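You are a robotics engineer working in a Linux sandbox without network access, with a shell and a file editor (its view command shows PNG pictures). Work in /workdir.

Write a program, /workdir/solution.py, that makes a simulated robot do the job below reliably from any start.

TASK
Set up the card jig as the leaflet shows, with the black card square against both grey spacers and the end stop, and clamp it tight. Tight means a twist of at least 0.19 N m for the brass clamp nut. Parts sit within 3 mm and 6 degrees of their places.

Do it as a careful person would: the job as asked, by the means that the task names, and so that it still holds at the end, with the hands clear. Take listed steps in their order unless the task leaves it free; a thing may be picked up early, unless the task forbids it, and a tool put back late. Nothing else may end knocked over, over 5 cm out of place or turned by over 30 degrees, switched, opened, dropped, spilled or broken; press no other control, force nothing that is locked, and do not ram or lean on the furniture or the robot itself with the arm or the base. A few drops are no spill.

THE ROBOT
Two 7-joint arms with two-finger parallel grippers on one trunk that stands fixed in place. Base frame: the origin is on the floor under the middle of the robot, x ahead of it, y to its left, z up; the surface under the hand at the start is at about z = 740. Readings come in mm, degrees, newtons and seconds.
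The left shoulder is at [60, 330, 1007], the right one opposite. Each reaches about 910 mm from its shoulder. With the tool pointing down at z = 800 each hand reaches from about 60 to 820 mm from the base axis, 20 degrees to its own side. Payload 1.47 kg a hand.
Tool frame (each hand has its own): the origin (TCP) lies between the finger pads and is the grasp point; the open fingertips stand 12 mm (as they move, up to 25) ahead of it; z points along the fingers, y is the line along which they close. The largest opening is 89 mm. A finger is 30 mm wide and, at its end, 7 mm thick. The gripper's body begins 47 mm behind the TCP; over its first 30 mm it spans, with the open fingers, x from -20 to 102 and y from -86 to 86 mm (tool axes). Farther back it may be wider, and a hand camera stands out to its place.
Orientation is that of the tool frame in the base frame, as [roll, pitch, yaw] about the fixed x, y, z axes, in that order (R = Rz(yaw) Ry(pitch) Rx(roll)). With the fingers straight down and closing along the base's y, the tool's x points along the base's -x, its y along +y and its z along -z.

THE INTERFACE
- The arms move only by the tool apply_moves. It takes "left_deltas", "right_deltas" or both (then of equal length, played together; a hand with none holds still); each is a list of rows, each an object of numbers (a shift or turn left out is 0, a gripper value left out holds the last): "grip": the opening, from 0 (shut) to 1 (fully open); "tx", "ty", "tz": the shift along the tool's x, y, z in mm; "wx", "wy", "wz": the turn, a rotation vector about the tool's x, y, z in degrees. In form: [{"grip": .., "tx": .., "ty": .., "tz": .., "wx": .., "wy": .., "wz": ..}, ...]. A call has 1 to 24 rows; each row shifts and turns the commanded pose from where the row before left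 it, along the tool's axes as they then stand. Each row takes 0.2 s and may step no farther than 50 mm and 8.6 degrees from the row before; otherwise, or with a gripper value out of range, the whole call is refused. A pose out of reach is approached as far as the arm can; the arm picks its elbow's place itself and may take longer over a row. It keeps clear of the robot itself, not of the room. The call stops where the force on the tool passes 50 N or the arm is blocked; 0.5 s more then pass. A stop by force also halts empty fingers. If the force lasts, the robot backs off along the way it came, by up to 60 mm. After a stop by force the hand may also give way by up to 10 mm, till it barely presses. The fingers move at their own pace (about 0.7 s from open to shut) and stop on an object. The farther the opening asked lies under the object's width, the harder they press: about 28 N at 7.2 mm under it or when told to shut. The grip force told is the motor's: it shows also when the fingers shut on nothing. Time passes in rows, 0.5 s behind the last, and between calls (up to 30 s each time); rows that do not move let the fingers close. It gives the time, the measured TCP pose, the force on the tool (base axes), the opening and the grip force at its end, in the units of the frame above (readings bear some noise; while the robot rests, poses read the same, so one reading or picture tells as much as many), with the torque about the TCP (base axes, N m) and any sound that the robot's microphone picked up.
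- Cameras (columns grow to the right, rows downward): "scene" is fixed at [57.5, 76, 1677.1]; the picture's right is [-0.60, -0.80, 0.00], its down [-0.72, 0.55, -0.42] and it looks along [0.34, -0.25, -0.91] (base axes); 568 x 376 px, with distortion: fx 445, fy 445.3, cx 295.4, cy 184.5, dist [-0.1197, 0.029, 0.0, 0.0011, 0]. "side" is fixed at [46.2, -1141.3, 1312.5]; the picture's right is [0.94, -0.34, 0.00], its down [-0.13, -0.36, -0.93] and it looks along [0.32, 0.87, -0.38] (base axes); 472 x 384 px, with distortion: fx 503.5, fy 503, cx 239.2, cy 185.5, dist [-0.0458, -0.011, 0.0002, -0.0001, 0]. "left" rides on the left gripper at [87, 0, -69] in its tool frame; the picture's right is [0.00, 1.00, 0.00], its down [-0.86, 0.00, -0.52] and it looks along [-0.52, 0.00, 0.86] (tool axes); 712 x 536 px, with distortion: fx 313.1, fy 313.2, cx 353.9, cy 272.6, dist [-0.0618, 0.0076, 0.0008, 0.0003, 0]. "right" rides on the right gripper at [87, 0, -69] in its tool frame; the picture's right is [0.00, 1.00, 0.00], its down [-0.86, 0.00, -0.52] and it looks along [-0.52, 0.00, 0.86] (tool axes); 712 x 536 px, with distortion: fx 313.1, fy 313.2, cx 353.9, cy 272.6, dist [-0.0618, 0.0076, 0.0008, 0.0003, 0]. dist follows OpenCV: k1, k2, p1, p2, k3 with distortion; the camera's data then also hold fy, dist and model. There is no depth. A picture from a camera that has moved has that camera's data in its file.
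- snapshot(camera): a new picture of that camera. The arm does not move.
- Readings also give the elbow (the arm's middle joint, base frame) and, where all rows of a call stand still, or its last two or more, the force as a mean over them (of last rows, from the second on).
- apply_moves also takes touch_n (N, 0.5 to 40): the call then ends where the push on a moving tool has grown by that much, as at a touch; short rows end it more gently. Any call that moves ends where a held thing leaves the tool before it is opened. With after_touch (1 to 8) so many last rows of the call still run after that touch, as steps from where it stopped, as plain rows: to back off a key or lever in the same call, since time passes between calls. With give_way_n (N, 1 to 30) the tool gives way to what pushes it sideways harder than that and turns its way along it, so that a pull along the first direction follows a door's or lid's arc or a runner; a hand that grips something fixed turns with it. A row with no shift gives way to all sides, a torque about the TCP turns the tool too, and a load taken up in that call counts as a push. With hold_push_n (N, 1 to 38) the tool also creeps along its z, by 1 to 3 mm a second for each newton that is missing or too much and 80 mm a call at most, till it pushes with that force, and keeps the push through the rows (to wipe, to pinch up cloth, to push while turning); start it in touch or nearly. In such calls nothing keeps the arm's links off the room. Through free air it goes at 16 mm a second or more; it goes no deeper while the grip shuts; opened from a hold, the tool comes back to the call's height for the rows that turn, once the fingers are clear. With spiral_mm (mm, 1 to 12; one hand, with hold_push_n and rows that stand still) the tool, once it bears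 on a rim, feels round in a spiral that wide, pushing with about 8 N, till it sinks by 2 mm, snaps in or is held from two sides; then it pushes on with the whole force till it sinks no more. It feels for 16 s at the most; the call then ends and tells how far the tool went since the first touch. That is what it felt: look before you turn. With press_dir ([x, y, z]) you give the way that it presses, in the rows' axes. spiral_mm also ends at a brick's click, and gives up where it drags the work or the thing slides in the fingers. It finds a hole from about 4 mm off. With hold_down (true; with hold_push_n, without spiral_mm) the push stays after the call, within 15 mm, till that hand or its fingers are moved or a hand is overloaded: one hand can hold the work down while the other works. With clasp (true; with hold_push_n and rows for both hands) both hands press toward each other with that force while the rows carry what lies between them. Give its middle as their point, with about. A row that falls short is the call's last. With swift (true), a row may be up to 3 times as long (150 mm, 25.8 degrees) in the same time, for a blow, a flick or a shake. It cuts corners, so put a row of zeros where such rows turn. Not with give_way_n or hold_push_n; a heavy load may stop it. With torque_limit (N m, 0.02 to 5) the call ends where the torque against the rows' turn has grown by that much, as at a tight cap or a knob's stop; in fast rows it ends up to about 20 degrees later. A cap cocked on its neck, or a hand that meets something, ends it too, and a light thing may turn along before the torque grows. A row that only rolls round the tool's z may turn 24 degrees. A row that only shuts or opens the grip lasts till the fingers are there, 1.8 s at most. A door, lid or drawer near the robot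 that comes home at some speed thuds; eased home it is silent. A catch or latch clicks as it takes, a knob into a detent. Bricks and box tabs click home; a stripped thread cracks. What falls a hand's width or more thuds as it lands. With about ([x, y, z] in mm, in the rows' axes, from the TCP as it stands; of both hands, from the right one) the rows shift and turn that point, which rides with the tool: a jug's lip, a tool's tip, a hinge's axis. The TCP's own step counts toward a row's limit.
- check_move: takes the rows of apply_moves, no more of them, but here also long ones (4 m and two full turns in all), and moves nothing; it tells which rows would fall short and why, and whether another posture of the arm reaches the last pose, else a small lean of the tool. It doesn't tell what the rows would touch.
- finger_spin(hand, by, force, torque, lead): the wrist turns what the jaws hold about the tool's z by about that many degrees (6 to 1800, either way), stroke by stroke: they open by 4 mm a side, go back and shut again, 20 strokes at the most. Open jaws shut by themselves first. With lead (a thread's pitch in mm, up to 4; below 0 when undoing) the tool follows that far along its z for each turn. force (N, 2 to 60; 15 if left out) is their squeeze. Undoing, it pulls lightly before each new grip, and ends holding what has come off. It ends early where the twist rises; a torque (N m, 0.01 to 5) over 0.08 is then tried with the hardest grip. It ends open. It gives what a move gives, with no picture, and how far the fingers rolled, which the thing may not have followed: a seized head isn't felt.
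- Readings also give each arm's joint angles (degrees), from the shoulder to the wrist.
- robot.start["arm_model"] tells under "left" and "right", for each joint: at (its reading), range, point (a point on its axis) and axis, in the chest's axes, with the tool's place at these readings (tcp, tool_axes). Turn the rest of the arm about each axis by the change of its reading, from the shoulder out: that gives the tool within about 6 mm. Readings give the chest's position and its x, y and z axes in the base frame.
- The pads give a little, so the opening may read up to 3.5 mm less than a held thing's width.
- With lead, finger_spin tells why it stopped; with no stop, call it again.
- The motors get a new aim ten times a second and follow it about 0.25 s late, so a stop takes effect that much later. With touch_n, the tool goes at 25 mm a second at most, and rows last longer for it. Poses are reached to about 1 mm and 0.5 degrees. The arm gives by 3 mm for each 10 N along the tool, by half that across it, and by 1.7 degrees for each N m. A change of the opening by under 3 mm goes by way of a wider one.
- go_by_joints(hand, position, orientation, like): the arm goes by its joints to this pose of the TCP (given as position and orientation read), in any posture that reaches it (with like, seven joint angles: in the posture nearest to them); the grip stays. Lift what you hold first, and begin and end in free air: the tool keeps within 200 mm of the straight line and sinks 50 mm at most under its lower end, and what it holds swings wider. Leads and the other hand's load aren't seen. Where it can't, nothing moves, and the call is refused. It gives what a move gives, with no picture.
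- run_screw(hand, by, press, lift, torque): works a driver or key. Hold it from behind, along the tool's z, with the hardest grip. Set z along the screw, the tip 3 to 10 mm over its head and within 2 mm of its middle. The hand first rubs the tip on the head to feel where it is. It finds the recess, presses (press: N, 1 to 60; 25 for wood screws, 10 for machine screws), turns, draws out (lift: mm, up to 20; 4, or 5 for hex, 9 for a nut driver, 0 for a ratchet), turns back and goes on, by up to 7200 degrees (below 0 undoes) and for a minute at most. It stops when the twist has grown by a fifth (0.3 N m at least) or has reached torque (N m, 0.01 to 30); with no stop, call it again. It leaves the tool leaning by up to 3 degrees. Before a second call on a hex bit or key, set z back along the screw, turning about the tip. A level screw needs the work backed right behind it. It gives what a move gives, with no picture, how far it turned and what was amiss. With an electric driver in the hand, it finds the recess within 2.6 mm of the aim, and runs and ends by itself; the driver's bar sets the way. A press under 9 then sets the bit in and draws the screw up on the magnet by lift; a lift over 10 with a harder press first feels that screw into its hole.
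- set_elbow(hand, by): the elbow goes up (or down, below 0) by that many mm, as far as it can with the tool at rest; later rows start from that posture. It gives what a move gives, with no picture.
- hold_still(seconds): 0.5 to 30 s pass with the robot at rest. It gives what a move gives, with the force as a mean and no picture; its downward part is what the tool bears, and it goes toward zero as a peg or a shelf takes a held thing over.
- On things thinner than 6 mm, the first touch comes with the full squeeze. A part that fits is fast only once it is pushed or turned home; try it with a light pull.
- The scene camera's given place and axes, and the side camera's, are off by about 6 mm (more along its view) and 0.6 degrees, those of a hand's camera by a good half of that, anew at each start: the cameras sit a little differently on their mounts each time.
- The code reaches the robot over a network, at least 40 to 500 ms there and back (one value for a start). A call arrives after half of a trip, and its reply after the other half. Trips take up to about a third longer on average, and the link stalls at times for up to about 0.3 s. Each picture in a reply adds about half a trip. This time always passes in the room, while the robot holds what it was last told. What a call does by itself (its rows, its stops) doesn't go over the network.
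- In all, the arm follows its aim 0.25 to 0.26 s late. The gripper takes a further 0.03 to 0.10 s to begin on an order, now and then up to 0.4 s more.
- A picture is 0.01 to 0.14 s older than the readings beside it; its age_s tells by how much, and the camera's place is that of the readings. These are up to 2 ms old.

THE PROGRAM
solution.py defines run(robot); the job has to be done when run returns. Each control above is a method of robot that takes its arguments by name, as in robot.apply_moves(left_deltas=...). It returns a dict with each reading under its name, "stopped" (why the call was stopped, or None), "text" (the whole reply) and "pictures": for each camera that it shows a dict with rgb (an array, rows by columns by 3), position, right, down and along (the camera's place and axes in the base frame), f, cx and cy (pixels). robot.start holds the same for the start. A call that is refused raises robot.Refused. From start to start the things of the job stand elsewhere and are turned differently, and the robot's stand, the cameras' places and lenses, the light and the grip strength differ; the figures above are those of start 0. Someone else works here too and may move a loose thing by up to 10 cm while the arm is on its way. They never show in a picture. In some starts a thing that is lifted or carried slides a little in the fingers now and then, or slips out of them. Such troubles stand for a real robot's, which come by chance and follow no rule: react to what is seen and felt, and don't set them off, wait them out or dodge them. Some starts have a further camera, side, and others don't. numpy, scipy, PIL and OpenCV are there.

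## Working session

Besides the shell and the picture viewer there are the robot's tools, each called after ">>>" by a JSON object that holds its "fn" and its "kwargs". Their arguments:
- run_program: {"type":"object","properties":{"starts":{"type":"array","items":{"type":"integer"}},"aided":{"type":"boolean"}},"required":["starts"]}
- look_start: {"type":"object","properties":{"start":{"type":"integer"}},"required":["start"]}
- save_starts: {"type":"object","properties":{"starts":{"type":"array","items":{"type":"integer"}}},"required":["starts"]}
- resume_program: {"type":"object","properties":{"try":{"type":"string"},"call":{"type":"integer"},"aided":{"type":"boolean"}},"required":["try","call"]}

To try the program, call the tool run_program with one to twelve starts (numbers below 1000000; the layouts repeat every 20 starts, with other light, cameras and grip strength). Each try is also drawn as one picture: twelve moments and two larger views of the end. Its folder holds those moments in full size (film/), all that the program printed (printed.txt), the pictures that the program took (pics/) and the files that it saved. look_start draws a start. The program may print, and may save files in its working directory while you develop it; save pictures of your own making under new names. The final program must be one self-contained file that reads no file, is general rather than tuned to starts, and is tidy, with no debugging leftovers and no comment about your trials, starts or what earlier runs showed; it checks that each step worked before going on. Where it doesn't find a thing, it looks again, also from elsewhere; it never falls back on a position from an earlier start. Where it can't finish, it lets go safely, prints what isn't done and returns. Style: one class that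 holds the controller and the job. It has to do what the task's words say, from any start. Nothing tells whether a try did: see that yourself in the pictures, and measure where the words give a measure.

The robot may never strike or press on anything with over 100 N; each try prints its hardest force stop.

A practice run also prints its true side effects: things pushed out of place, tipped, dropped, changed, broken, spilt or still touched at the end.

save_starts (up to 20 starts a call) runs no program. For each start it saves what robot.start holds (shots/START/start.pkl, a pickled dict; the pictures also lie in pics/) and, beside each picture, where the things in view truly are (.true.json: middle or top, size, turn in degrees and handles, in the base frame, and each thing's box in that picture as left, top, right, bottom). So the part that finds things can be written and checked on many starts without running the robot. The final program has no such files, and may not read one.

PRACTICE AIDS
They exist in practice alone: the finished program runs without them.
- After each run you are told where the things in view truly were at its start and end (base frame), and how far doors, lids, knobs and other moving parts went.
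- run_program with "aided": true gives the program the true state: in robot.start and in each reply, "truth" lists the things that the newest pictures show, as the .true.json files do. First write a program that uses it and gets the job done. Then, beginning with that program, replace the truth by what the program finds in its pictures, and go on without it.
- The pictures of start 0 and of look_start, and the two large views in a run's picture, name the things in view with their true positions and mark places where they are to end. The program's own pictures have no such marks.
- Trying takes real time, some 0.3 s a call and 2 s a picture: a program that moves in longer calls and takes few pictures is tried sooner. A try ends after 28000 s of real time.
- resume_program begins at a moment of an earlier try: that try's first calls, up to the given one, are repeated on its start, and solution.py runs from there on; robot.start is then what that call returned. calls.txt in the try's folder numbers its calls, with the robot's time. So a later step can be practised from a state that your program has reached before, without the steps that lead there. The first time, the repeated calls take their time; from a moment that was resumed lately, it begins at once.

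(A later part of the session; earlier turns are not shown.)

>>> {"fn": "run_program", "kwargs": {"starts": [1], "aided": true}}

```text
start 1: the program ran to its end; ended at 565 s after 218 calls; force stops 0; side effects: none; picture: runs/005_start1/film.png
truly, at the start (base frame, mm): riser block middle [459.0, 47.0, 754.0], turned -88.0 degrees; end stop middle [501.0, -269.0, 758.0], turned -89.0 degrees; grey spacer middle [670.0, 232.0, 748.0], turned 58.0 degrees; grey spacer middle [666.0, 128.0, 748.0], turned -30.0 degrees; metal card middle [563.0, 45.0, 760.0], turned -90.0 degrees; toe clamp middle [570.0, -251.0, 759.0], turned -90.0 degrees; brass clamp nut middle [427.0, -106.0, 755.0], turned -163.0 degrees; guide bush middle [447.0, 235.0, 758.0], turned -90.0 degrees; flange disc middle [465.0, 150.0, 752.0], turned -80.0 degrees; cup stem middle [555.0, 195.0, 770.0], turned -90.0 degrees; suction cup middle [447.0, 295.0, 759.0], turned -90.0 degrees; jig plate middle [522.0, -101.0, 771.0], turned -90.0 degrees; hose fitting middle [555.0, 135.0, 765.0], turned -90.0 degrees; card jig board middle [515.0, -105.0, 751.0], turned -90.0 degrees; steel flange nut middle [447.0, 355.0, 755.0], turned -90.0 degrees; suction head board middle [515.0, 325.0, 755.0], turned -90.0 degrees
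truly, at the end (base frame, mm): riser block middle [520.0, -93.0, 766.0], turned -90.0 degrees; end stop middle [572.0, -93.0, 770.0], turned 91.0 degrees; grey spacer middle [491.0, -50.0, 768.0], turned -30.0 degrees; grey spacer middle [663.0, 111.0, 754.0], turned -86.0 degrees; metal card middle [518.0, -97.0, 772.0], turned -90.0 degrees; toe clamp middle [520.0, -147.0, 770.0], turned -91.0 degrees; brass clamp nut middle [520.0, -142.0, 788.0], turned -140.0 degrees; suction cup middle [447.0, 295.0, 759.0], turned -90.0 degrees; steel flange nut middle [447.0, 355.0, 755.0], turned -90.0 degrees; guide bush middle [447.0, 235.0, 758.0], turned -90.0 degrees; steel flange nut middle [447.0, 415.0, 755.0], turned -90.0 degrees; flange stand middle [537.0, 338.0, 787.0], turned -90.0 degrees; suction head board middle [515.0, 325.0, 755.0], turned -90.0 degrees; flange disc middle [465.0, 150.0, 752.0], turned -80.0 degrees; suction arm middle [512.0, 503.0, 761.0], turned 0.0 degrees; cup stem middle [555.0, 195.0, 770.0], turned -90.0 degrees
.16  0.06  0.3  -0.16] [-2.59 -0.39 -0.16] 0.54 | F [0.7, 0.6, 0.5] w 88.9
[300] dragged [ 6.08 10.8  14.68] | F [-0.5, -0.4, 0.2] w 88.9
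[304] check black card [-2.16 -0.05 -0.15  0.08  0.22 -0.19] [-2.16 -0.05 -0.15] 0.5 | F [0.1, -0.1, 0.6] w 88.9
[309] plan toe clamp right 10.07 22.0 7 [  0.    -0.    25.46 180.    -0.    -0.  ] 89.86 90.0 | F [0.3, -0.7, 0.2] w 88.9
[324] last look toe clamp [  48.48 -149.87   -1.5     0.      0.    -90.05] 0.91 | F [0.8, 0.7, 0.2] w 35.8
[336] in hand toe clamp [-0.83  0.24  0.06 -0.05 -0.51  0.28] 0.75 | F [0.6, 0.0, -0.1] w 22.3
[339] above [ 0.16 -0.33 22.73] | F [1.3, -0.3, -0.2] w 22.3
[344] down [-0.24 -0.03 -1.57] | F [1.0, 1.7, 4.2] w 21.7
[347] check toe clamp [ 0.39  0.35 -0.68  0.05  0.04 -1.03] [ 0.35 -0.39 -0.68] 0.9 | F [0.0, -1.4, -0.9] w 26.3
[360] plan brass nut right 1.0 23.6 7 [ -0.    -0.    22.92 178.46 -23.49  -0.  ] 2.08 60.0 | F [-0.2, 0.0, -0.6] w 88.8
[367] last look brass nut [ -95.94   -5.87   -5.      0.     -0.   -166.18] 0.87 | F [0.1, -0.4, -0.5] w 37.7
[386] in hand brass nut [ 0.52 -0.17 -0.37 -0.   -0.39  0.  ] 0.78 | F [0.1, -0.8, -0.2] w 23.9
[389] above [-0.14 -0.09 14.87] | F [0.2, -0.3, -0.7] w 23.9
   call 208 apply_moves {'stopped': "stopped in row 8 (right hand): the force on the tool changed by as much as was asked; the commanded pose now lies on the row's line, as far along as the tool got", 'stopped in row 8 (right hand)': "the force on the tool changed by as much as was asked; the commanded pose now lies on the row's line, as far along as the tool got"}
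[392] down [-0.03 -0.59  6.47] | F [-0.4, 0.4, 0.0] w 23.9
   call 209 finger_spin {'fingers rolled': 900.0, 'strokes': 6}
[451] spin [ -2.67 -42.62  54.4 ] {'stopped': None, 'time_s': 450.8, 'fingers rolled': 900.0, 'strokes': 6, 'pictures': {}} | F [-0.1, 0.7, 0.0] w 37.0
   call 211 finger_spin {'fingers rolled': 900.0, 'strokes': 6}
[511] spin [ -1.98 -41.51  52.2 ] {'stopped': None, 'time_s': 511.0, 'fingers rolled': 900.0, 'strokes': 6, 'pictures': {}} | F [-0.2, 0.3, -0.3] w 36.2
   call 213 finger_spin {'stopped': 'the twist at the wrist rose to the torque asked for', 'fingers rolled': 435.0, 'strokes': 5}
[558] spin [ -2.48 -41.91  50.3 ] {'stopped': 'the twist at the wrist rose to the torque asked for', 'time_s': 557.9, 'fingers rolled': 435.0, 'strokes': 5, 'pictures': {}} | F [-0.2, -0.2, -0.6] w 36.2
[560] check brass nut [ 0.32  0.95  0.24 -0.12  0.14  0.13] [0.32 0.95 0.24] 0.69 | F [0.0, -0.6, 0.3] w 36.2
```

```bash
cd /workdir
sed -e "s/{'stopped': \"\(stopped in row [0-9]* ([a-z ]*): .\{30\}\).*/\1/" runs/005_start1/printed.txt | cut -c1-210 | head -60
```

```text
[30] plan riser block right 0.0 48.0 7 [  -0.      0.     20.89   -0.   -180.     -0.  ] 1.88 -0.0 | F [0.1, 0.6, -0.7] w 88.8
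[36] last look riser block [-64.21 146.76  -6.    -0.     0.     1.83] 0.79 | F [0.1, 0.0, 0.2] w 62.2
[49] in hand riser block [-0.44 -0.16  1.6  -0.03  0.11  0.12] 1.0 | F [0.1, 0.1, -0.2] w 48.0
[58] above [-0.27 -0.72 10.2 ] | F [-0.1, 1.2, -0.5] w 48.0
[61] down [ 0.43 -0.42 -1.  ] | F [-1.5, -0.1, 3.5] w 48.0
[64] check riser block [ 0.57 -0.17 -0.93  0.03  0.06 -0.15] [ 0.57 -0.17 -0.93] 0.99 | F [-0.1, 1.0, -0.1] w 53.1
[101] plan grey spacer left 4.21 29.0 7 [  -0.      0.     22.71   46.59 -173.87   -0.  ] 0.02 75.0 | F [-0.6, 0.0, -0.6] w 88.8
[109] last look grey spacer [141.21 229.9  -12.     0.    -0.   -29.43] 0.69 | F [0.9, 0.2, 0.0] w 42.9
   call 65 apply_moves {'stopped': 'stopped in row 7 (left hand): the held thing left the tool; the commanded pose is now the measured one', 'stopped in row 7 (left hand)': 'the held thing left the tool; the co
[118] in hand grey spacer [-0.31  0.25  0.12  0.01 -0.   -0.  ] 0.31 | F [-1.0, -1.7, 0.5] w 0.0
[134] above [-0.01 -0.39 14.09] | F [-0.3, -0.2, 1.1] w 0.0
   call 74 apply_moves stopped in row 10 (left hand): the force on the tool changed 
[137] down [ 0.79 -0.28  5.09] | F [-0.5, 0.1, 0.0] w 0.0
[140] check grey spacer [0. 0. 0. 0. 0. 0.] [0. 0. 0.] 0.0 | F [-0.3, 0.7, -0.9] w 33.9
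[147] plan grey spacer left 4.27 29.0 7 [  -0.      0.     22.71  -68.88 -166.3     0.  ] 13.35 -75.0 | F [0.3, 0.1, 0.4] w 88.3
[156] last look grey spacer [144.31 333.38 -12.     0.    -0.    60.19] 0.76 | F [-0.8, 0.2, -0.3] w 43.1
[177] in hand grey spacer [-2.32  0.17  1.07 -0.02  1.67  0.  ] 0.53 | F [-0.4, -0.9, 0.2] w 28.5
[180] above [-0.05 -0.03 14.  ] | F [-0.3, -0.2, 0.4] w 28.5
   call 96 apply_moves stopped in row 4 (left hand): the force on the tool changed 
[182] down [-0.15  0.26 11.7 ] | F [0.6, -0.3, -0.5] w 28.5
[185] check grey spacer [-0.98  0.75 -0.18 -0.02 -0.11  1.25] [-0.47  1.14 -0.18] 0.71 | F [0.3, -0.4, -0.3] w 34.2
[200] plan end stop right 15.46 18.0 7 [   0.     0.    28.5   -0.  -180.    -0. ] -88.92 90.0 | F [1.4, 0.6, -0.2] w 89.1
[207] last look end stop [ -20.2  -168.72   -2.86    5.29   -5.15  -88.75] 0.85 | F [0.0, -0.8, 0.8] w 31.5
[224] in hand end stop [-0.57  0.02 -0.08  0.03 -0.43 -0.1 ] 0.64 | F [-0.3, 0.2, 0.3] w 18.3
[234] above [-0.63  0.23 17.1 ] | F [-0.1, 0.7, 0.2] w 18.3
   call 123 apply_moves stopped in row 6 (right hand): the force on the tool changed 
[236] down [ 0.17  0.33 12.6 ] | F [-0.1, -0.2, 0.5] w 18.3
[239] check end stop [-1.04 -0.12 -0.45 -0.09  0.21  0.98] [ 0.12 -1.04 -0.45] 0.97 | F [-0.3, -0.6, -0.4] w 22.9
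[252] plan black card right 110.5 54.0 7 [  -0.      0.     18.84   -0.   -180.     -0.  ] -0.01 -0.0 | F [0.4, 0.4, -0.9] w 88.7
[257] last look black card [ 39.73 145.43   0.4   -0.     0.    -0.04] 0.74 | F [-0.6, 0.3, 1.4] w 67.4
[270] in hand black card [-0.59 -0.13  0.68 -0.06  0.1   0.08] 0.94 | F [-0.1, -1.0, 0.2] w 54.0
   call 149 apply_moves stopped in row 9 (right hand): the force on the tool changed 
[280] down [-0.78  0.21 -1.49] | F [0.7, 0.0, 0.6] w 54.0
[284] check black card [-0.64 -0.52 -0.52  0.07 -0.01 -0.2 ] [-2.14 -6.02 -0.52] 0.98 | F [0.0, 0.6, -0.5] w 88.7
   call 160 apply_moves stopped in row 2 (right hand): the force on the tool changed 
[293] start push [ 0.62  0.18 15.58] | F [-1.1, 0.1, 0.7] w 88.9
[297] pushed [ 1.18 10.89 14.58] | F [0.7, 0.6, 0.5] w 88.9
[297] check black card [-2.59 -0.39 -0.16  0.06  0.3  -0.16] [-2.59 -0.39 -0.16] 0.54 | F [0.7, 0.6, 0.5] w 88.9
[300] dragged [ 6.08 10.8  14.68] | F [-0.5, -0.4, 0.2] w 88.9
[304] check black card [-2.16 -0.05 -0.15  0.08  0.22 -0.19] [-2.16 -0.05 -0.15] 0.5 | F [0.1, -0.1, 0.6] w 88.9
[309] plan toe clamp right 10.07 22.0 7 [  0.    -0.    25.46 180.    -0.    -0.  ] 89.86 90.0 | F [0.3, -0.7, 0.2] w 88.9
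[324] last look toe clamp [  48.48 -149.87   -1.5     0.      0.    -90.05] 0.91 | F [0.8, 0.7, 0.2] w 35.8
[336] in hand toe clamp [-0.83  0.24  0.06 -0.05 -0.51  0.28] 0.75 | F [0.6, 0.0, -0.1] w 22.3
[339] above [ 0.16 -0.33 22.73] | F [1.3, -0.3, -0.2] w 22.3
[344] down [-0.24 -0.03 -1.57] | F [1.0, 1.7, 4.2] w 21.7
[347] check toe clamp [ 0.39  0.35 -0.68  0.05  0.04 -1.03] [ 0.35 -0.39 -0.68] 0.9 | F [0.0, -1.4, -0.9] w 26.3
[360] plan brass nut right 1.0 23.6 7 [ -0.    -0.    22.92 178.46 -23.49  -0.  ] 2.08 60.0 | F [-0.2, 0.0, -0.6] w 88.8
[367] last look brass nut [ -95.94   -5.87   -5.      0.     -0.   -166.18] 0.87 | F [0.1, -0.4, -0.5] w 37.7
[386] in hand brass nut [ 0.52 -0.17 -0.37 -0.   -0.39  0.  ] 0.78 | F [0.1, -0.8, -0.2] w 23.9
[389] above [-0.14 -0.09 14.87] | F [0.2, -0.3, -0.7] w 23.9
   call 208 apply_moves stopped in row 8 (right hand): the force on the tool changed 
[392] down [-0.03 -0.59  6.47] | F [-0.4, 0.4, 0.0] w 23.9
   call 209 finger_spin {'fingers rolled': 900.0, 'strokes': 6}
[451] spin [ -2.67 -42.62  54.4 ] {'stopped': None, 'time_s': 450.8, 'fingers rolled': 900.0, 'strokes': 6, 'pictures': {}} | F [-0.1, 0.7, 0.0] w 37.0
   call 211 finger_spin {'fingers rolled': 900.0, 'strokes': 6}
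[511] spin [ -1.98 -41.51  52.2 ] {'stopped': None, 'time_s': 511.0, 'fingers rolled': 900.0, 'strokes': 6, 'pictures': {}} | F [-0.2, 0.3, -0.3] w 36.2
   call 213 finger_spin {'stopped': 'the twist at the wrist rose to the torque asked for', 'fingers rolled': 435.0, 'strokes': 5}
[558] spin [ -2.48 -41.91  50.3 ] {'stopped': 'the twist at the wrist rose to the torque asked for', 'time_s': 557.9, 'fingers rolled': 435.0, 'strokes': 5, 'pictures': {}} | F [-0.2, -0.2, -0.6] w 36.2
[560] check brass nut [ 0.32  0.95  0.24 -0.12  0.14  0.13] [0.32 0.95 0.24] 0.69 | F [0.0, -0.6, 0.3] w 36.2
```

View /workdir/runs/005_start1/film.png

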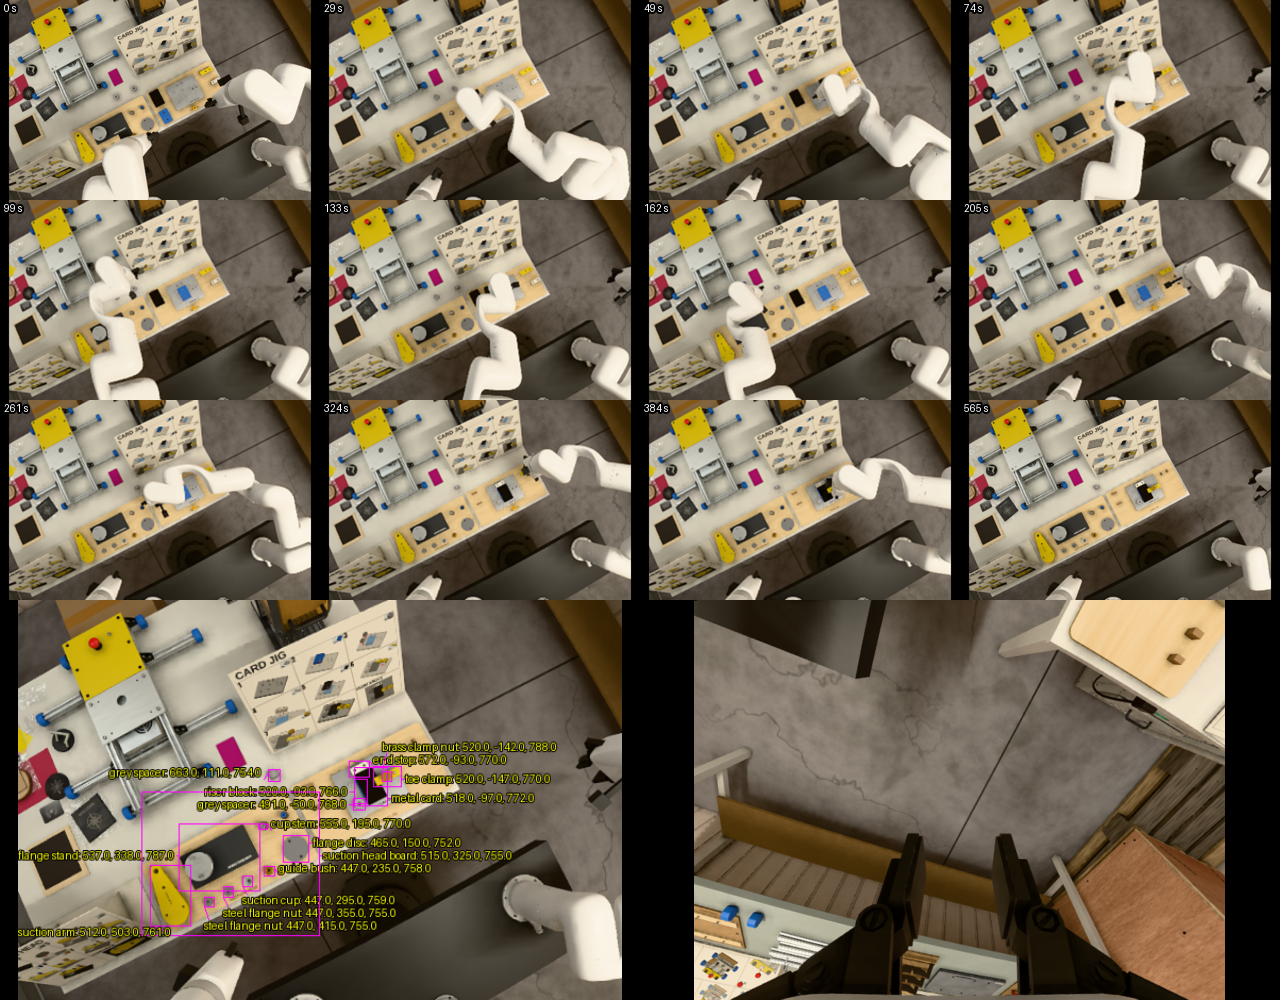

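```bash
cd /workdir; ls; ls src dev runs; wc -l src/*.py dev/hook*.py; cat dev/build.sh
```

```text
__pycache__
dev
pics
runs
shots
solution.py
src
start0
dev:
a.png
b.png
base.py
build.sh
cam.py
corr0.npy
edge.py
hook_aid.py
hook_log.py
m0.png
m1.png
mont.py
t1.py
t10.py
t2.py
t3.py
t4.py
t5.py
t6.py
t7.py
t8.py
t9.py
tab.py
v.py

runs:
002_start0
003_start0
004_start0
004_start12
005_start1

src:
a_geometry.py
b_vision.py
d_job.py
  251 src/a_geometry.py
  198 src/b_vision.py
  402 src/d_job.py
   19 dev/hook_aid.py
   35 dev/hook_log.py
  905 total
#!/bin/sh
cd /workdir; cat src/*.py > solution.py; for h in "$@"; do cat dev/hook_$h.py >> solution.py; done; python -m py_compile solution.py
```

```bash
cd /workdir; cat src/a_geometry.py
```

```text
"""Set up the card jig: riser, two spacers, end stop, card, toe clamp and brass nut.

Lengths are in mm and angles in degrees. Poses are 4 x 4 matrices. Unless said otherwise they are
in the jig frame: the origin is the middle of the plate's top, x runs toward the end stop, y toward
the spacers and z up. Each arm measures that frame, and its camera's mount, for itself.
"""
from itertools import product
from types import SimpleNamespace

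import cv2
import numpy as np
from scipy.optimize import least_squares, minimize
from scipy.spatial.transform import Rotation


# ---------------------------------------------------------------------------------- poses

def pose(at=(0, 0, 0), yaw=0.0, pitch=0.0, roll=0.0):
    matrix = np.eye(4)
    matrix[:3, :3] = Rotation.from_euler('xyz', [roll, pitch, yaw], degrees=True).as_matrix()
    matrix[:3, 3] = at
    return matrix


def nudge(step):
    """The pose that shifts by step[:3] and turns by the rotation vector step[3:]."""
    matrix = np.eye(4)
    matrix[:3, :3] = cv2.Rodrigues(np.radians(np.asarray(step[3:6], float)))[0]
    matrix[:3, 3] = step[:3]
    return matrix


def step_of(matrix):
    """The inverse of nudge."""
    return np.r_[matrix[:3, 3], Rotation.from_matrix(matrix[:3, :3]).as_rotvec(degrees=True)]


def apply(matrix, points):
    return np.asarray(points, float) @ matrix[:3, :3].T + matrix[:3, 3]


def raised(matrix, height):
    return pose((0, 0, height)) @ matrix


def downward(at, yaw=0.0, lean=0.0):
    """A tool pose with the fingers down. At yaw 0 the camera is on the robot's side, and a
    positive lean lifts the camera."""
    return pose(at, yaw) @ pose(pitch=180 + lean)


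def heading(tool):
    """The yaw of a tool pose, as downward takes it."""
    return np.degrees(np.arctan2(-tool[0, 1], tool[1, 1]))


def tilt(matrix):
    """The angle between a pose's z axis and the vertical."""
    return np.degrees(np.arccos(min(1.0, abs(matrix[2, 2]))))


def wrap(angle):
    return (angle + 180.0) % 360.0 - 180.0


inverse = np.linalg.inv
norm = np.linalg.norm


# ---------------------------------------------------------------------------------- shapes

def block(low, high, is_round=False):
    """A solid between two corners: a box, or an upright cylinder."""
    low, high = np.array(low, float), np.array(high, float)
    return pose((low + high) / 2), (high - low) / 2, is_round


def placed(matrix, solids):
    return [(matrix @ frame, half, is_round) for frame, half, is_round in solids]


def clearance(points, solids):
    """The least distance from the points to the solids; negative inside one."""
    least = np.inf
    for frame, half, is_round in solids:
        local = (points - frame[:3, 3]) @ frame[:3, :3]
        out = np.abs(local) - half
        if is_round:
            out = np.c_[np.hypot(local[:, 0], local[:, 1]) - half[0], out[:, 2]]
        least = min(least, (norm(np.maximum(out, 0), axis=1) + np.minimum(out.max(1), 0)).min())
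    return least


def hidden(points, eye, solids):
    """Which points one of the solids, taken as a box, hides from the eye."""
    behind = np.zeros(len(points), bool)
    for frame, half, _ in solids:
        start = (eye - frame[:3, 3]) @ frame[:3, :3]
        way = (points - eye) @ frame[:3, :3] + 1e-9
        first, second = (-half - start) / way, (half - start) / way
        enter, leave = np.minimum(first, second).max(1), np.maximum(first, second).min(1)
        behind |= (enter < leave) & (enter < 1) & (leave > 0)
    return behind


def edge(start, end, one, other, crease=True, margin=1.5):
    """Samples of an edge, as rows of: point, direction, the normals of its two faces, and whether
    it shows also where it is not part of the outline."""
    start, end = np.array(start, float), np.array(end, float)
    length = norm(end - start)
    if length < 2 * margin + 1:
        spots = [0.5]
    else:
        spots = np.linspace(margin, length - margin, max(2, int(length / 2.5))) / length
    return [np.r_[start + s * (end - start), (end - start) / length, one, other, crease] for s in spots]


def circle(radius, sides, x=0.0, y=0.0):
    angles = np.arange(sides) * 2 * np.pi / sides
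    return np.c_[x + radius * np.cos(angles), y + radius * np.sin(angles)]


def rectangle(length, width):
    return np.array([(-1, -1), (1, -1), (1, 1), (-1, 1)]) * (length / 2, width / 2)


def prism(outline, height, crease=True, margin=1.5):
    """The edges of an upright prism over an anticlockwise outline."""
    outline = np.array(outline, float)
    sides = np.roll(outline, -1, axis=0) - outline
    normals = np.c_[sides[:, 1], -sides[:, 0], 0 * sides[:, 0]] / norm(sides, axis=1)[:, None]
    rows = []
    for i, (corner, side) in enumerate(zip(outline, sides)):
        for up in (1, -1):
            z = up * height / 2
            rows += edge((*corner, z), (*(corner + side), z), (0, 0, up), normals[i], crease, margin)
        rows += edge((*corner, -height / 2), (*corner, height / 2), normals[i - 1], normals[i],
                     crease and len(outline) < 12)
    return np.array(rows)


def bores(places, radius, bottom, top):
    """The edges at both ends of upright holes along the x axis."""
    rows = []
    for x, (z, up) in product(places, ((top, 1), (bottom, -1))):
        ring = circle(radius, 16, x)
        for start, end in zip(ring, np.roll(ring, -1, axis=0)):
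            rows += edge((*start, z), (*end, z), (0, 0, up), (0, 0, up))
    return np.array(rows).reshape(-1, 13)


def on_side(edges):
    """The edges of a prism, turned so that its outline stands in the x-z plane."""
    turn = pose(roll=90)[:3, :3]
    return np.c_[(edges[:, :12].reshape(-1, 3) @ turn.T).reshape(-1, 12), edges[:, 12]]


def make_part(name, size, colour, holes, depths, bore=3.5, is_round=False, body=None, solids=None):
    """A loose part. Its frame is in its middle, with x along it and z along its holes. depths says
    how far below its top the fingertips may hold it, the best first."""
    length, width, height = size
    half = np.array(size) / 2
    if body is None:
        body = prism(circle(width / 2, 36) if is_round else rectangle(length, width), height)
    underside = -half[2] if solids is None else solids[0][0][2, 3] - solids[0][1][2]
    return SimpleNamespace(
        name=name, size=np.array(size, float), colour=colour, holes=holes, bore=bore, depths=depths,
        is_round=is_round, symmetric=solids is None, solids=solids or [block(-half, half, is_round)],
        edges=np.vstack([body, bores(holes, bore, underside, half[2])]))


RISER = make_part('riser block', (72, 48, 12), 'blue', (-20, 20), (8, 6))
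SPACER = make_part('grey spacer', (29, 29, 16), 'grey', (0,), (10, 7), is_round=True)
STOP = make_part('end stop', (48, 18, 20), 'white', (-14, 14), (10, 6.5))
CARD = make_part('black card', (85.8, 54, 0.8), 'black', (), (3.5,),
                 body=prism(rectangle(85.8, 54), 0.8, crease=False, margin=4))
CLAMP = make_part(
    'toe clamp', (68.6, 22, 21), 'yellow', (-3.4, 20.6), (10, 8, 6),
    body=on_side(prism([(-34.3, 2.5), (26.3, 2.5), (26.3, -10.5), (34.3, -10.5), (34.3, 10.5),
                        (-34.3, 10.5)], 22)),
    solids=[block((-34.3, -11, 2.5), (34.3, 11, 10.5)), block((26.3, -11, -10.5), (34.3, 11, 10.5))])
NUT = make_part('brass nut', (23.6, 23.6, 14), 'brass', (0,), (9, 7), bore=3.0, is_round=True)


# ---------------------------------------------------------------------------------- the jig

PLATE_SIZE = (135.0, 165.0)
BOARD_TOP, TABLE_TOP = -12.0, -20.0
PLATE_HEIGHT = 760.0        # about how high the plate's top is above the floor
PINS = ((17.5, 7.5, 8), (-22.5, 7.5, 8), (25.5, 49.3, 12), (-30.5, 49.3, 12), (49.7, 21.5, 14),
        (49.7, -6.5, 14), (-2.5, -42.5, 34), (-2.5, -66.5, 23))     # x, y, height
PIN_SOLIDS = [block((x - 3, y - 3, 0), (x + 3, y + 3, height), True) for x, y, height in PINS]
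FIXTURES = PIN_SOLIDS + [
    block((-122, -210, -60), (600, 900, TABLE_TOP)),
    block((-107.5, -199, -60), (92.5, 191, BOARD_TOP)),
    block((-107.5, 206, -60), (92.5, 646, BOARD_TOP)),      # the neighbouring board
    block((-67.5, -82.5, -60), (67.5, 82.5, 0)),
    block((39, -131, -60), (56, -121, 1)),                  # the clamp's two rests
    block((39, -165, -60), (56, -155, 1)),
    block((9, 128, -60), (73, 164, -0.5))]                  # the card's rest


def make_step(part, at, yaw, pin_top):
    """A step of the leaflet. rise is how far above its seat the part meets the top of its pins."""
    underside = at[2] + part.solids[0][0][2, 3] - part.solids[0][1][2]
    return SimpleNamespace(part=part, seat=pose(at, yaw), rise=pin_top - underside)


STEPS = [make_step(RISER, (-2.5, 7.5, 6), 0, 8),
         make_step(SPACER, (25.5, 49.3, 8), 0, 12),
         make_step(SPACER, (-30.5, 49.3, 8), 0, 12),
         make_step(STOP, (49.7, 7.5, 10), 90, 14),
         make_step(CARD, (-2.0, 8.0, 12.4), 0, 20),
         make_step(CLAMP, (-2.5, -45.9, 10.5), -90, 34),
         make_step(NUT, (-2.5, -42.5, 28), 0, 34)]


# ---------------------------------------------------------------------------------- the robot

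SIDE = {'left': 1, 'right': -1}
FULL_OPENING = 89.0
CAMERA_MOUNT = pose((86.8, 0, -69.6), 90, 0, -31.15)


def fingertip(opening):
    """How far the fingertips stand ahead of the tool's origin; they swing forward as they shut."""
    return -30.0 + np.sqrt(55.0 ** 2 - (opening / 2 - 8.9) ** 2)


def hand_solids(opening):
    """The fingers and the gripper's body as the hand camera sees them, in the tool frame."""
    half, tip = opening / 2, fingertip(opening)
    solids = [block((-40, -90, -80), (22, 90, -43))]
    for inner, outer, end in ((half - 1, half + 10, tip + 1.5), (half - 1, half + 45, tip - 36)):
        solids += [block((-17, inner, -60), (17, outer, end)), block((-17, -outer, -60), (17, -inner, end))]
    return solids


def hand_points(narrow, wide):
    """Points on the fingers, as they move between two openings, and on the hand above them."""
    points = []
    for opening in (narrow, wide):
        half, tip = opening / 2, fingertip(opening)
        points += product(np.linspace(-15, 15, 7), (half + 1, half + 4.5, half + 8.3), tip - np.array([0, 7, 14, 25]))
        points += product((-15, 0, 15), (half + 15,), (tip - 40,))
        points += product((-20, 20), (half + 42,), (-47, -77))
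    points += product((50, 104), (0, 25), (-47, -95))
    points += [(x, y, z) for x, y in circle(48, 8) for z in (-100, -170, -250)]
    points = np.array(points, float)
    return np.vstack([points, points * (1, -1, 1)])
```

```bash
cd /workdir; cat src/b_vision.py
```

```text
# ---------------------------------------------------------------------------------- pictures

def make_view(picture, camera, blind=()):
    """A picture with its camera's pose. blind lists the solids that stand in the camera's way."""
    image = cv2.GaussianBlur(picture['rgb'].astype(np.float32), (0, 0), 0.6)
    return SimpleNamespace(
        image=image, camera=camera, blind=list(blind), dist=np.array(picture['dist'], float),
        focal=np.array([picture['f'], picture['fy']]), centre=np.array([picture['cx'], picture['cy']]))


def project(view, points):
    local = (points - view.camera[:3, 3]) @ view.camera[:3, :3]
    x, y = np.moveaxis(local[..., :2] / np.maximum(local[..., 2:], 1e-3), -1, 0)
    k1, k2, p1, p2, k3 = view.dist
    r2 = np.minimum(x * x + y * y, 3.0)
    radial = 1 + r2 * (k1 + r2 * (k2 + r2 * k3))
    bent = np.stack([x * radial + 2 * p1 * x * y + p2 * (r2 + 2 * x * x),
                     y * radial + 2 * p2 * x * y + p1 * (r2 + 2 * y * y)], -1)
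    return bent * view.focal + view.centre


def sample(view, pixels):
    pixels = np.clip(pixels, -10, 5000).astype(np.float32)
    return cv2.remap(view.image, pixels[..., 0], pixels[..., 1], cv2.INTER_CUBIC, borderMode=cv2.BORDER_REPLICATE)


def in_sight(view, points):
    flat = points.reshape(-1, 3)
    pixels = project(view, flat)
    inside = ((pixels > 4) & (pixels < np.array(view.image.shape[1::-1]) - 5)).all(1)
    return (inside & ~hidden(flat, view.camera[:3, 3], view.blind)).reshape(points.shape[:-1])


def find_edges(view, points, directions, reach):
    """Search the picture across model edges, up to reach pixels to each side. Gives the pixels of
    the edges found, their normals and their contrast."""
    pixels = project(view, points)
    along = project(view, points + 0.1 * directions) - pixels
    along /= norm(along, axis=1, keepdims=True) + 1e-9
    normals = along[:, ::-1] * (-1, 1)
    offsets = np.arange(-reach - 1, reach + 1.01, 0.5)
    lines = pixels[:, None] + offsets[:, None] * normals[:, None]
    profile = sum(sample(view, lines + shift * along[:, None]) for shift in (-1, 0, 1)) / 3
    change = profile[:, 2:] - profile[:, :-2]
    contrast = norm(2 * change - change.mean(-1, keepdims=True), axis=-1)
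    before, middle, after = contrast[:, :-2], contrast[:, 1:-1], contrast[:, 2:]
    peaks = np.sqrt(middle) * ((middle > before) & (middle >= after)) * np.exp(-0.5 * (offsets[2:-2] / reach) ** 2)
    best = np.arange(len(pixels)), peaks.argmax(1)
    curve = np.minimum(before[best] - 2 * middle[best] + after[best], -1e-6)
    offset = offsets[2:-2][best[1]] + 0.25 * np.clip((before[best] - after[best]) / curve, -1, 1)
    return pixels + offset[:, None] * normals, normals, middle[best] * (peaks[best] > 0)


def showing(part, matrix, view):
    """The rows of the part's edges that the view shows."""
    edges = part.edges
    eye = apply(inverse(matrix), view.camera[:3, 3])
    sight = eye - edges[:, :3]
    one, other = (sight * edges[:, 6:9]).sum(1) > 0, (sight * edges[:, 9:12]).sum(1) > 0
    edges = edges[(one != other) | (one & (edges[:, 12] > 0))]
    if not part.symmetric:
        edges = edges[~hidden(edges[:, :3], eye, [(frame, half - 0.3, False) for frame, half, _ in part.solids])]
    return edges[in_sight(view, apply(matrix, edges[:, :3]))]


def fit_part(part, guess, views, spread, reaches=(6, 4, 2.5, 1.5), axes=None):
    """Fit the part's edges to the views. spread says how far the pose may be expected to lie from
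    the guess, as shifts along and turns about the given axes (those of the views' frame if none).
    Gives the pose and the share of the part's edges that the pictures bear out."""
    pivot = pose(guess[:3, 3])
    if axes is not None:
        pivot[:3, :3] = axes[:3, :3]
    rest = inverse(pivot) @ guess
    step, prior, support = np.zeros(6), 1 / np.array(spread, float) ** 2, 0.0
    for reach in reaches:
        matrix = pivot @ nudge(step) @ rest
        matches, count = [], 0
        for view in views:
            edges = showing(part, matrix, view)
            count += len(edges)
            if len(edges):
                pixels, normals, contrast = find_edges(
                    view, apply(matrix, edges[:, :3]), edges[:, 3:6] @ matrix[:3, :3].T, reach)
                good = contrast > EDGE_CONTRAST
                matches.append((view, edges[good, :3], pixels[good], normals[good]))
        if sum(len(match[1]) for match in matches) < 15:
            return guess, 0.0

        def misses(trial):
            moved = pivot @ nudge(trial) @ rest
            return np.concatenate([((project(view, apply(moved, points)) - pixels) * normals).sum(1)
                                   for view, points, pixels, normals in matches])

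        for _ in range(4):
            miss = misses(step)
            slope = np.stack([(misses(step + 0.01 * unit) - miss) / 0.01 for unit in np.eye(6)], 1)
            weight = 1 / (1 + (miss / max(0.4, reach / 4)) ** 2)
            step -= np.linalg.solve((slope.T * weight) @ slope + np.diag(prior),
                                    (slope.T * weight) @ miss + prior * step)
        support = np.sum(np.abs(misses(step)) < 0.8) / count
    return pivot @ nudge(step) @ rest, support


EDGE_CONTRAST = 5.0


def plate_outline(eye):
    """Points and directions along those sides of the plate whose top edge stands against the board."""
    corners = np.c_[rectangle(*PLATE_SIZE), np.full(4, -0.8)]
    rows = []
    for start, end in zip(corners, np.roll(corners, -1, axis=0)):
        if np.cross(end - start, eye - start)[2] > -1000:
            rows += edge(start, end, (0, 0, 1), (0, 0, 1), margin=6)[::2]
    return np.array(rows)[:, :3], np.array(rows)[:, 3:6]


def woodiness(view, jig):
    """The view with an image that is zero on the grey plate, however it is lit, and high on wood."""
    spots = apply(jig, [(x, y, 0) for x in range(-55, 56, 5) for y in range(-70, 71, 5)])
    colours = sample(view, project(view, spots[in_sight(view, spots)])[None])[0]
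    ratio = np.median(colours[:, 0] / np.maximum(colours[:, 2], 1))
    warm = view.image[..., 0] - ratio * view.image[..., 2]
    return SimpleNamespace(**{**vars(view), 'image': np.dstack([warm] * 3)})


def calibrate(views, jig):
    """Fit the hand camera's place on its mount and the plate's pose to views of the plate from
    several sides. Gives the correction to the mount, the plate's pose and the share of the plate's
    edges that the pictures bear out."""
    views = [woodiness(view, jig) for view in views]
    cameras = [view.camera for view in views]
    spread = np.array([4, 4, 6, 0.5, 0.5, 0.5, 30, 30, 2, 10, 0.5])
    values = np.zeros(11)       # the mount's shift and turn, the plate's shift and yaw, the edges' bias

    def arrange(trial):
        for view, camera in zip(views, cameras):
            view.camera = camera @ nudge(trial[:6])
        return jig @ pose(trial[6:9], trial[9])

    for reach in (16, 10, 6, 3, 2):
        plate, matches, count = arrange(values), [], 0
        for view in views:
            points, directions = plate_outline(apply(inverse(plate), view.camera[:3, 3]))
            seen = in_sight(view, apply(plate, points))
            pixels, normals, contrast = find_edges(view, apply(plate, points), directions @ plate[:3, :3].T, reach)
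            good = seen & (contrast > EDGE_CONTRAST)
            matches.append((view, points[good], pixels[good], normals[good]))
            count += seen.sum()

        def misses(trial):
            moved = arrange(trial)
            return np.concatenate([((project(view, apply(moved, points)) - pixels) * normals).sum(1) + trial[10]
                                   for view, points, pixels, normals in matches] + [trial / spread])

        values = least_squares(misses, values, loss='cauchy', f_scale=max(0.4, reach / 5)).x
    return nudge(values[:6]), arrange(values), np.sum(np.abs(misses(values)[:-11]) < 1) / max(count, 1)


def leaflet_frame(foot, lean, yaw):
    """The leaflet's frame: x points out of its back, z up along it."""
    return pose((foot, 0, TABLE_TOP), yaw) @ pose(pitch=lean)


def find_leaflet(one, other):
    """Find the leaflet's plane as the one on which two views show the same print. Gives its frame
    and how well they agree."""
    grid = np.array([[(0, y, z) for y in range(-130, 131, 2)] for z in range(12, 80, 2)], float)

    def agreement(values):
        points = apply(leaflet_frame(*values), grid)
        both = in_sight(one, points) & in_sight(other, points)
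        if both.sum() < 500:
            return 0.0
        prints = [cv2.GaussianBlur(sample(view, project(view, points)).mean(-1), (0, 0), 1)[both]
                  for view in (one, other)]
        return np.nan_to_num(np.corrcoef(*prints)[0, 1])

    start = max(((foot, 32.0, 0.0) for foot in range(110, 260, 4)), key=agreement)
    simplex = np.vstack([start, start + np.diag([4.0, 3.0, 2.0])])
    best = minimize(lambda values: -agreement(values), start, method='Nelder-Mead',
                    options={'initial_simplex': simplex, 'xatol': 0.2, 'fatol': 1e-3})
    return leaflet_frame(*best.x), -best.fun


def rested(part, matrix, views):
    """Refit a loose part. One that lies about level on the table, the board or the plate is taken
    to lie exactly so. Gives what fit_part gives."""
    axis = np.abs(matrix[2, :3]).argmax()
    up = matrix[:3, axis] * np.sign(matrix[2, axis])
    foot = matrix[2, 3] - part.size[axis] / 2
    level = min((TABLE_TOP, BOARD_TOP, 0.0), key=lambda height: abs(height - foot))
    if up[2] < np.cos(np.radians(7 if part.is_round else 2.5)) or abs(level - foot) > 3:
        return fit_part(part, matrix, views, (3, 3, 0.1, 0.2, 0.2, 3), (4, 2.5, 1.5))
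    flat = nudge(np.r_[0, 0, 0, np.degrees(np.cross(up, (0, 0, 1)))]) @ matrix
    flat[:3, 3] = matrix[:3, 3] + (0, 0, level - foot)
    return fit_part(part, flat, views, (3, 3, 0.01, 0.01, 0.01, 3), (4, 2.5, 1.5))
```

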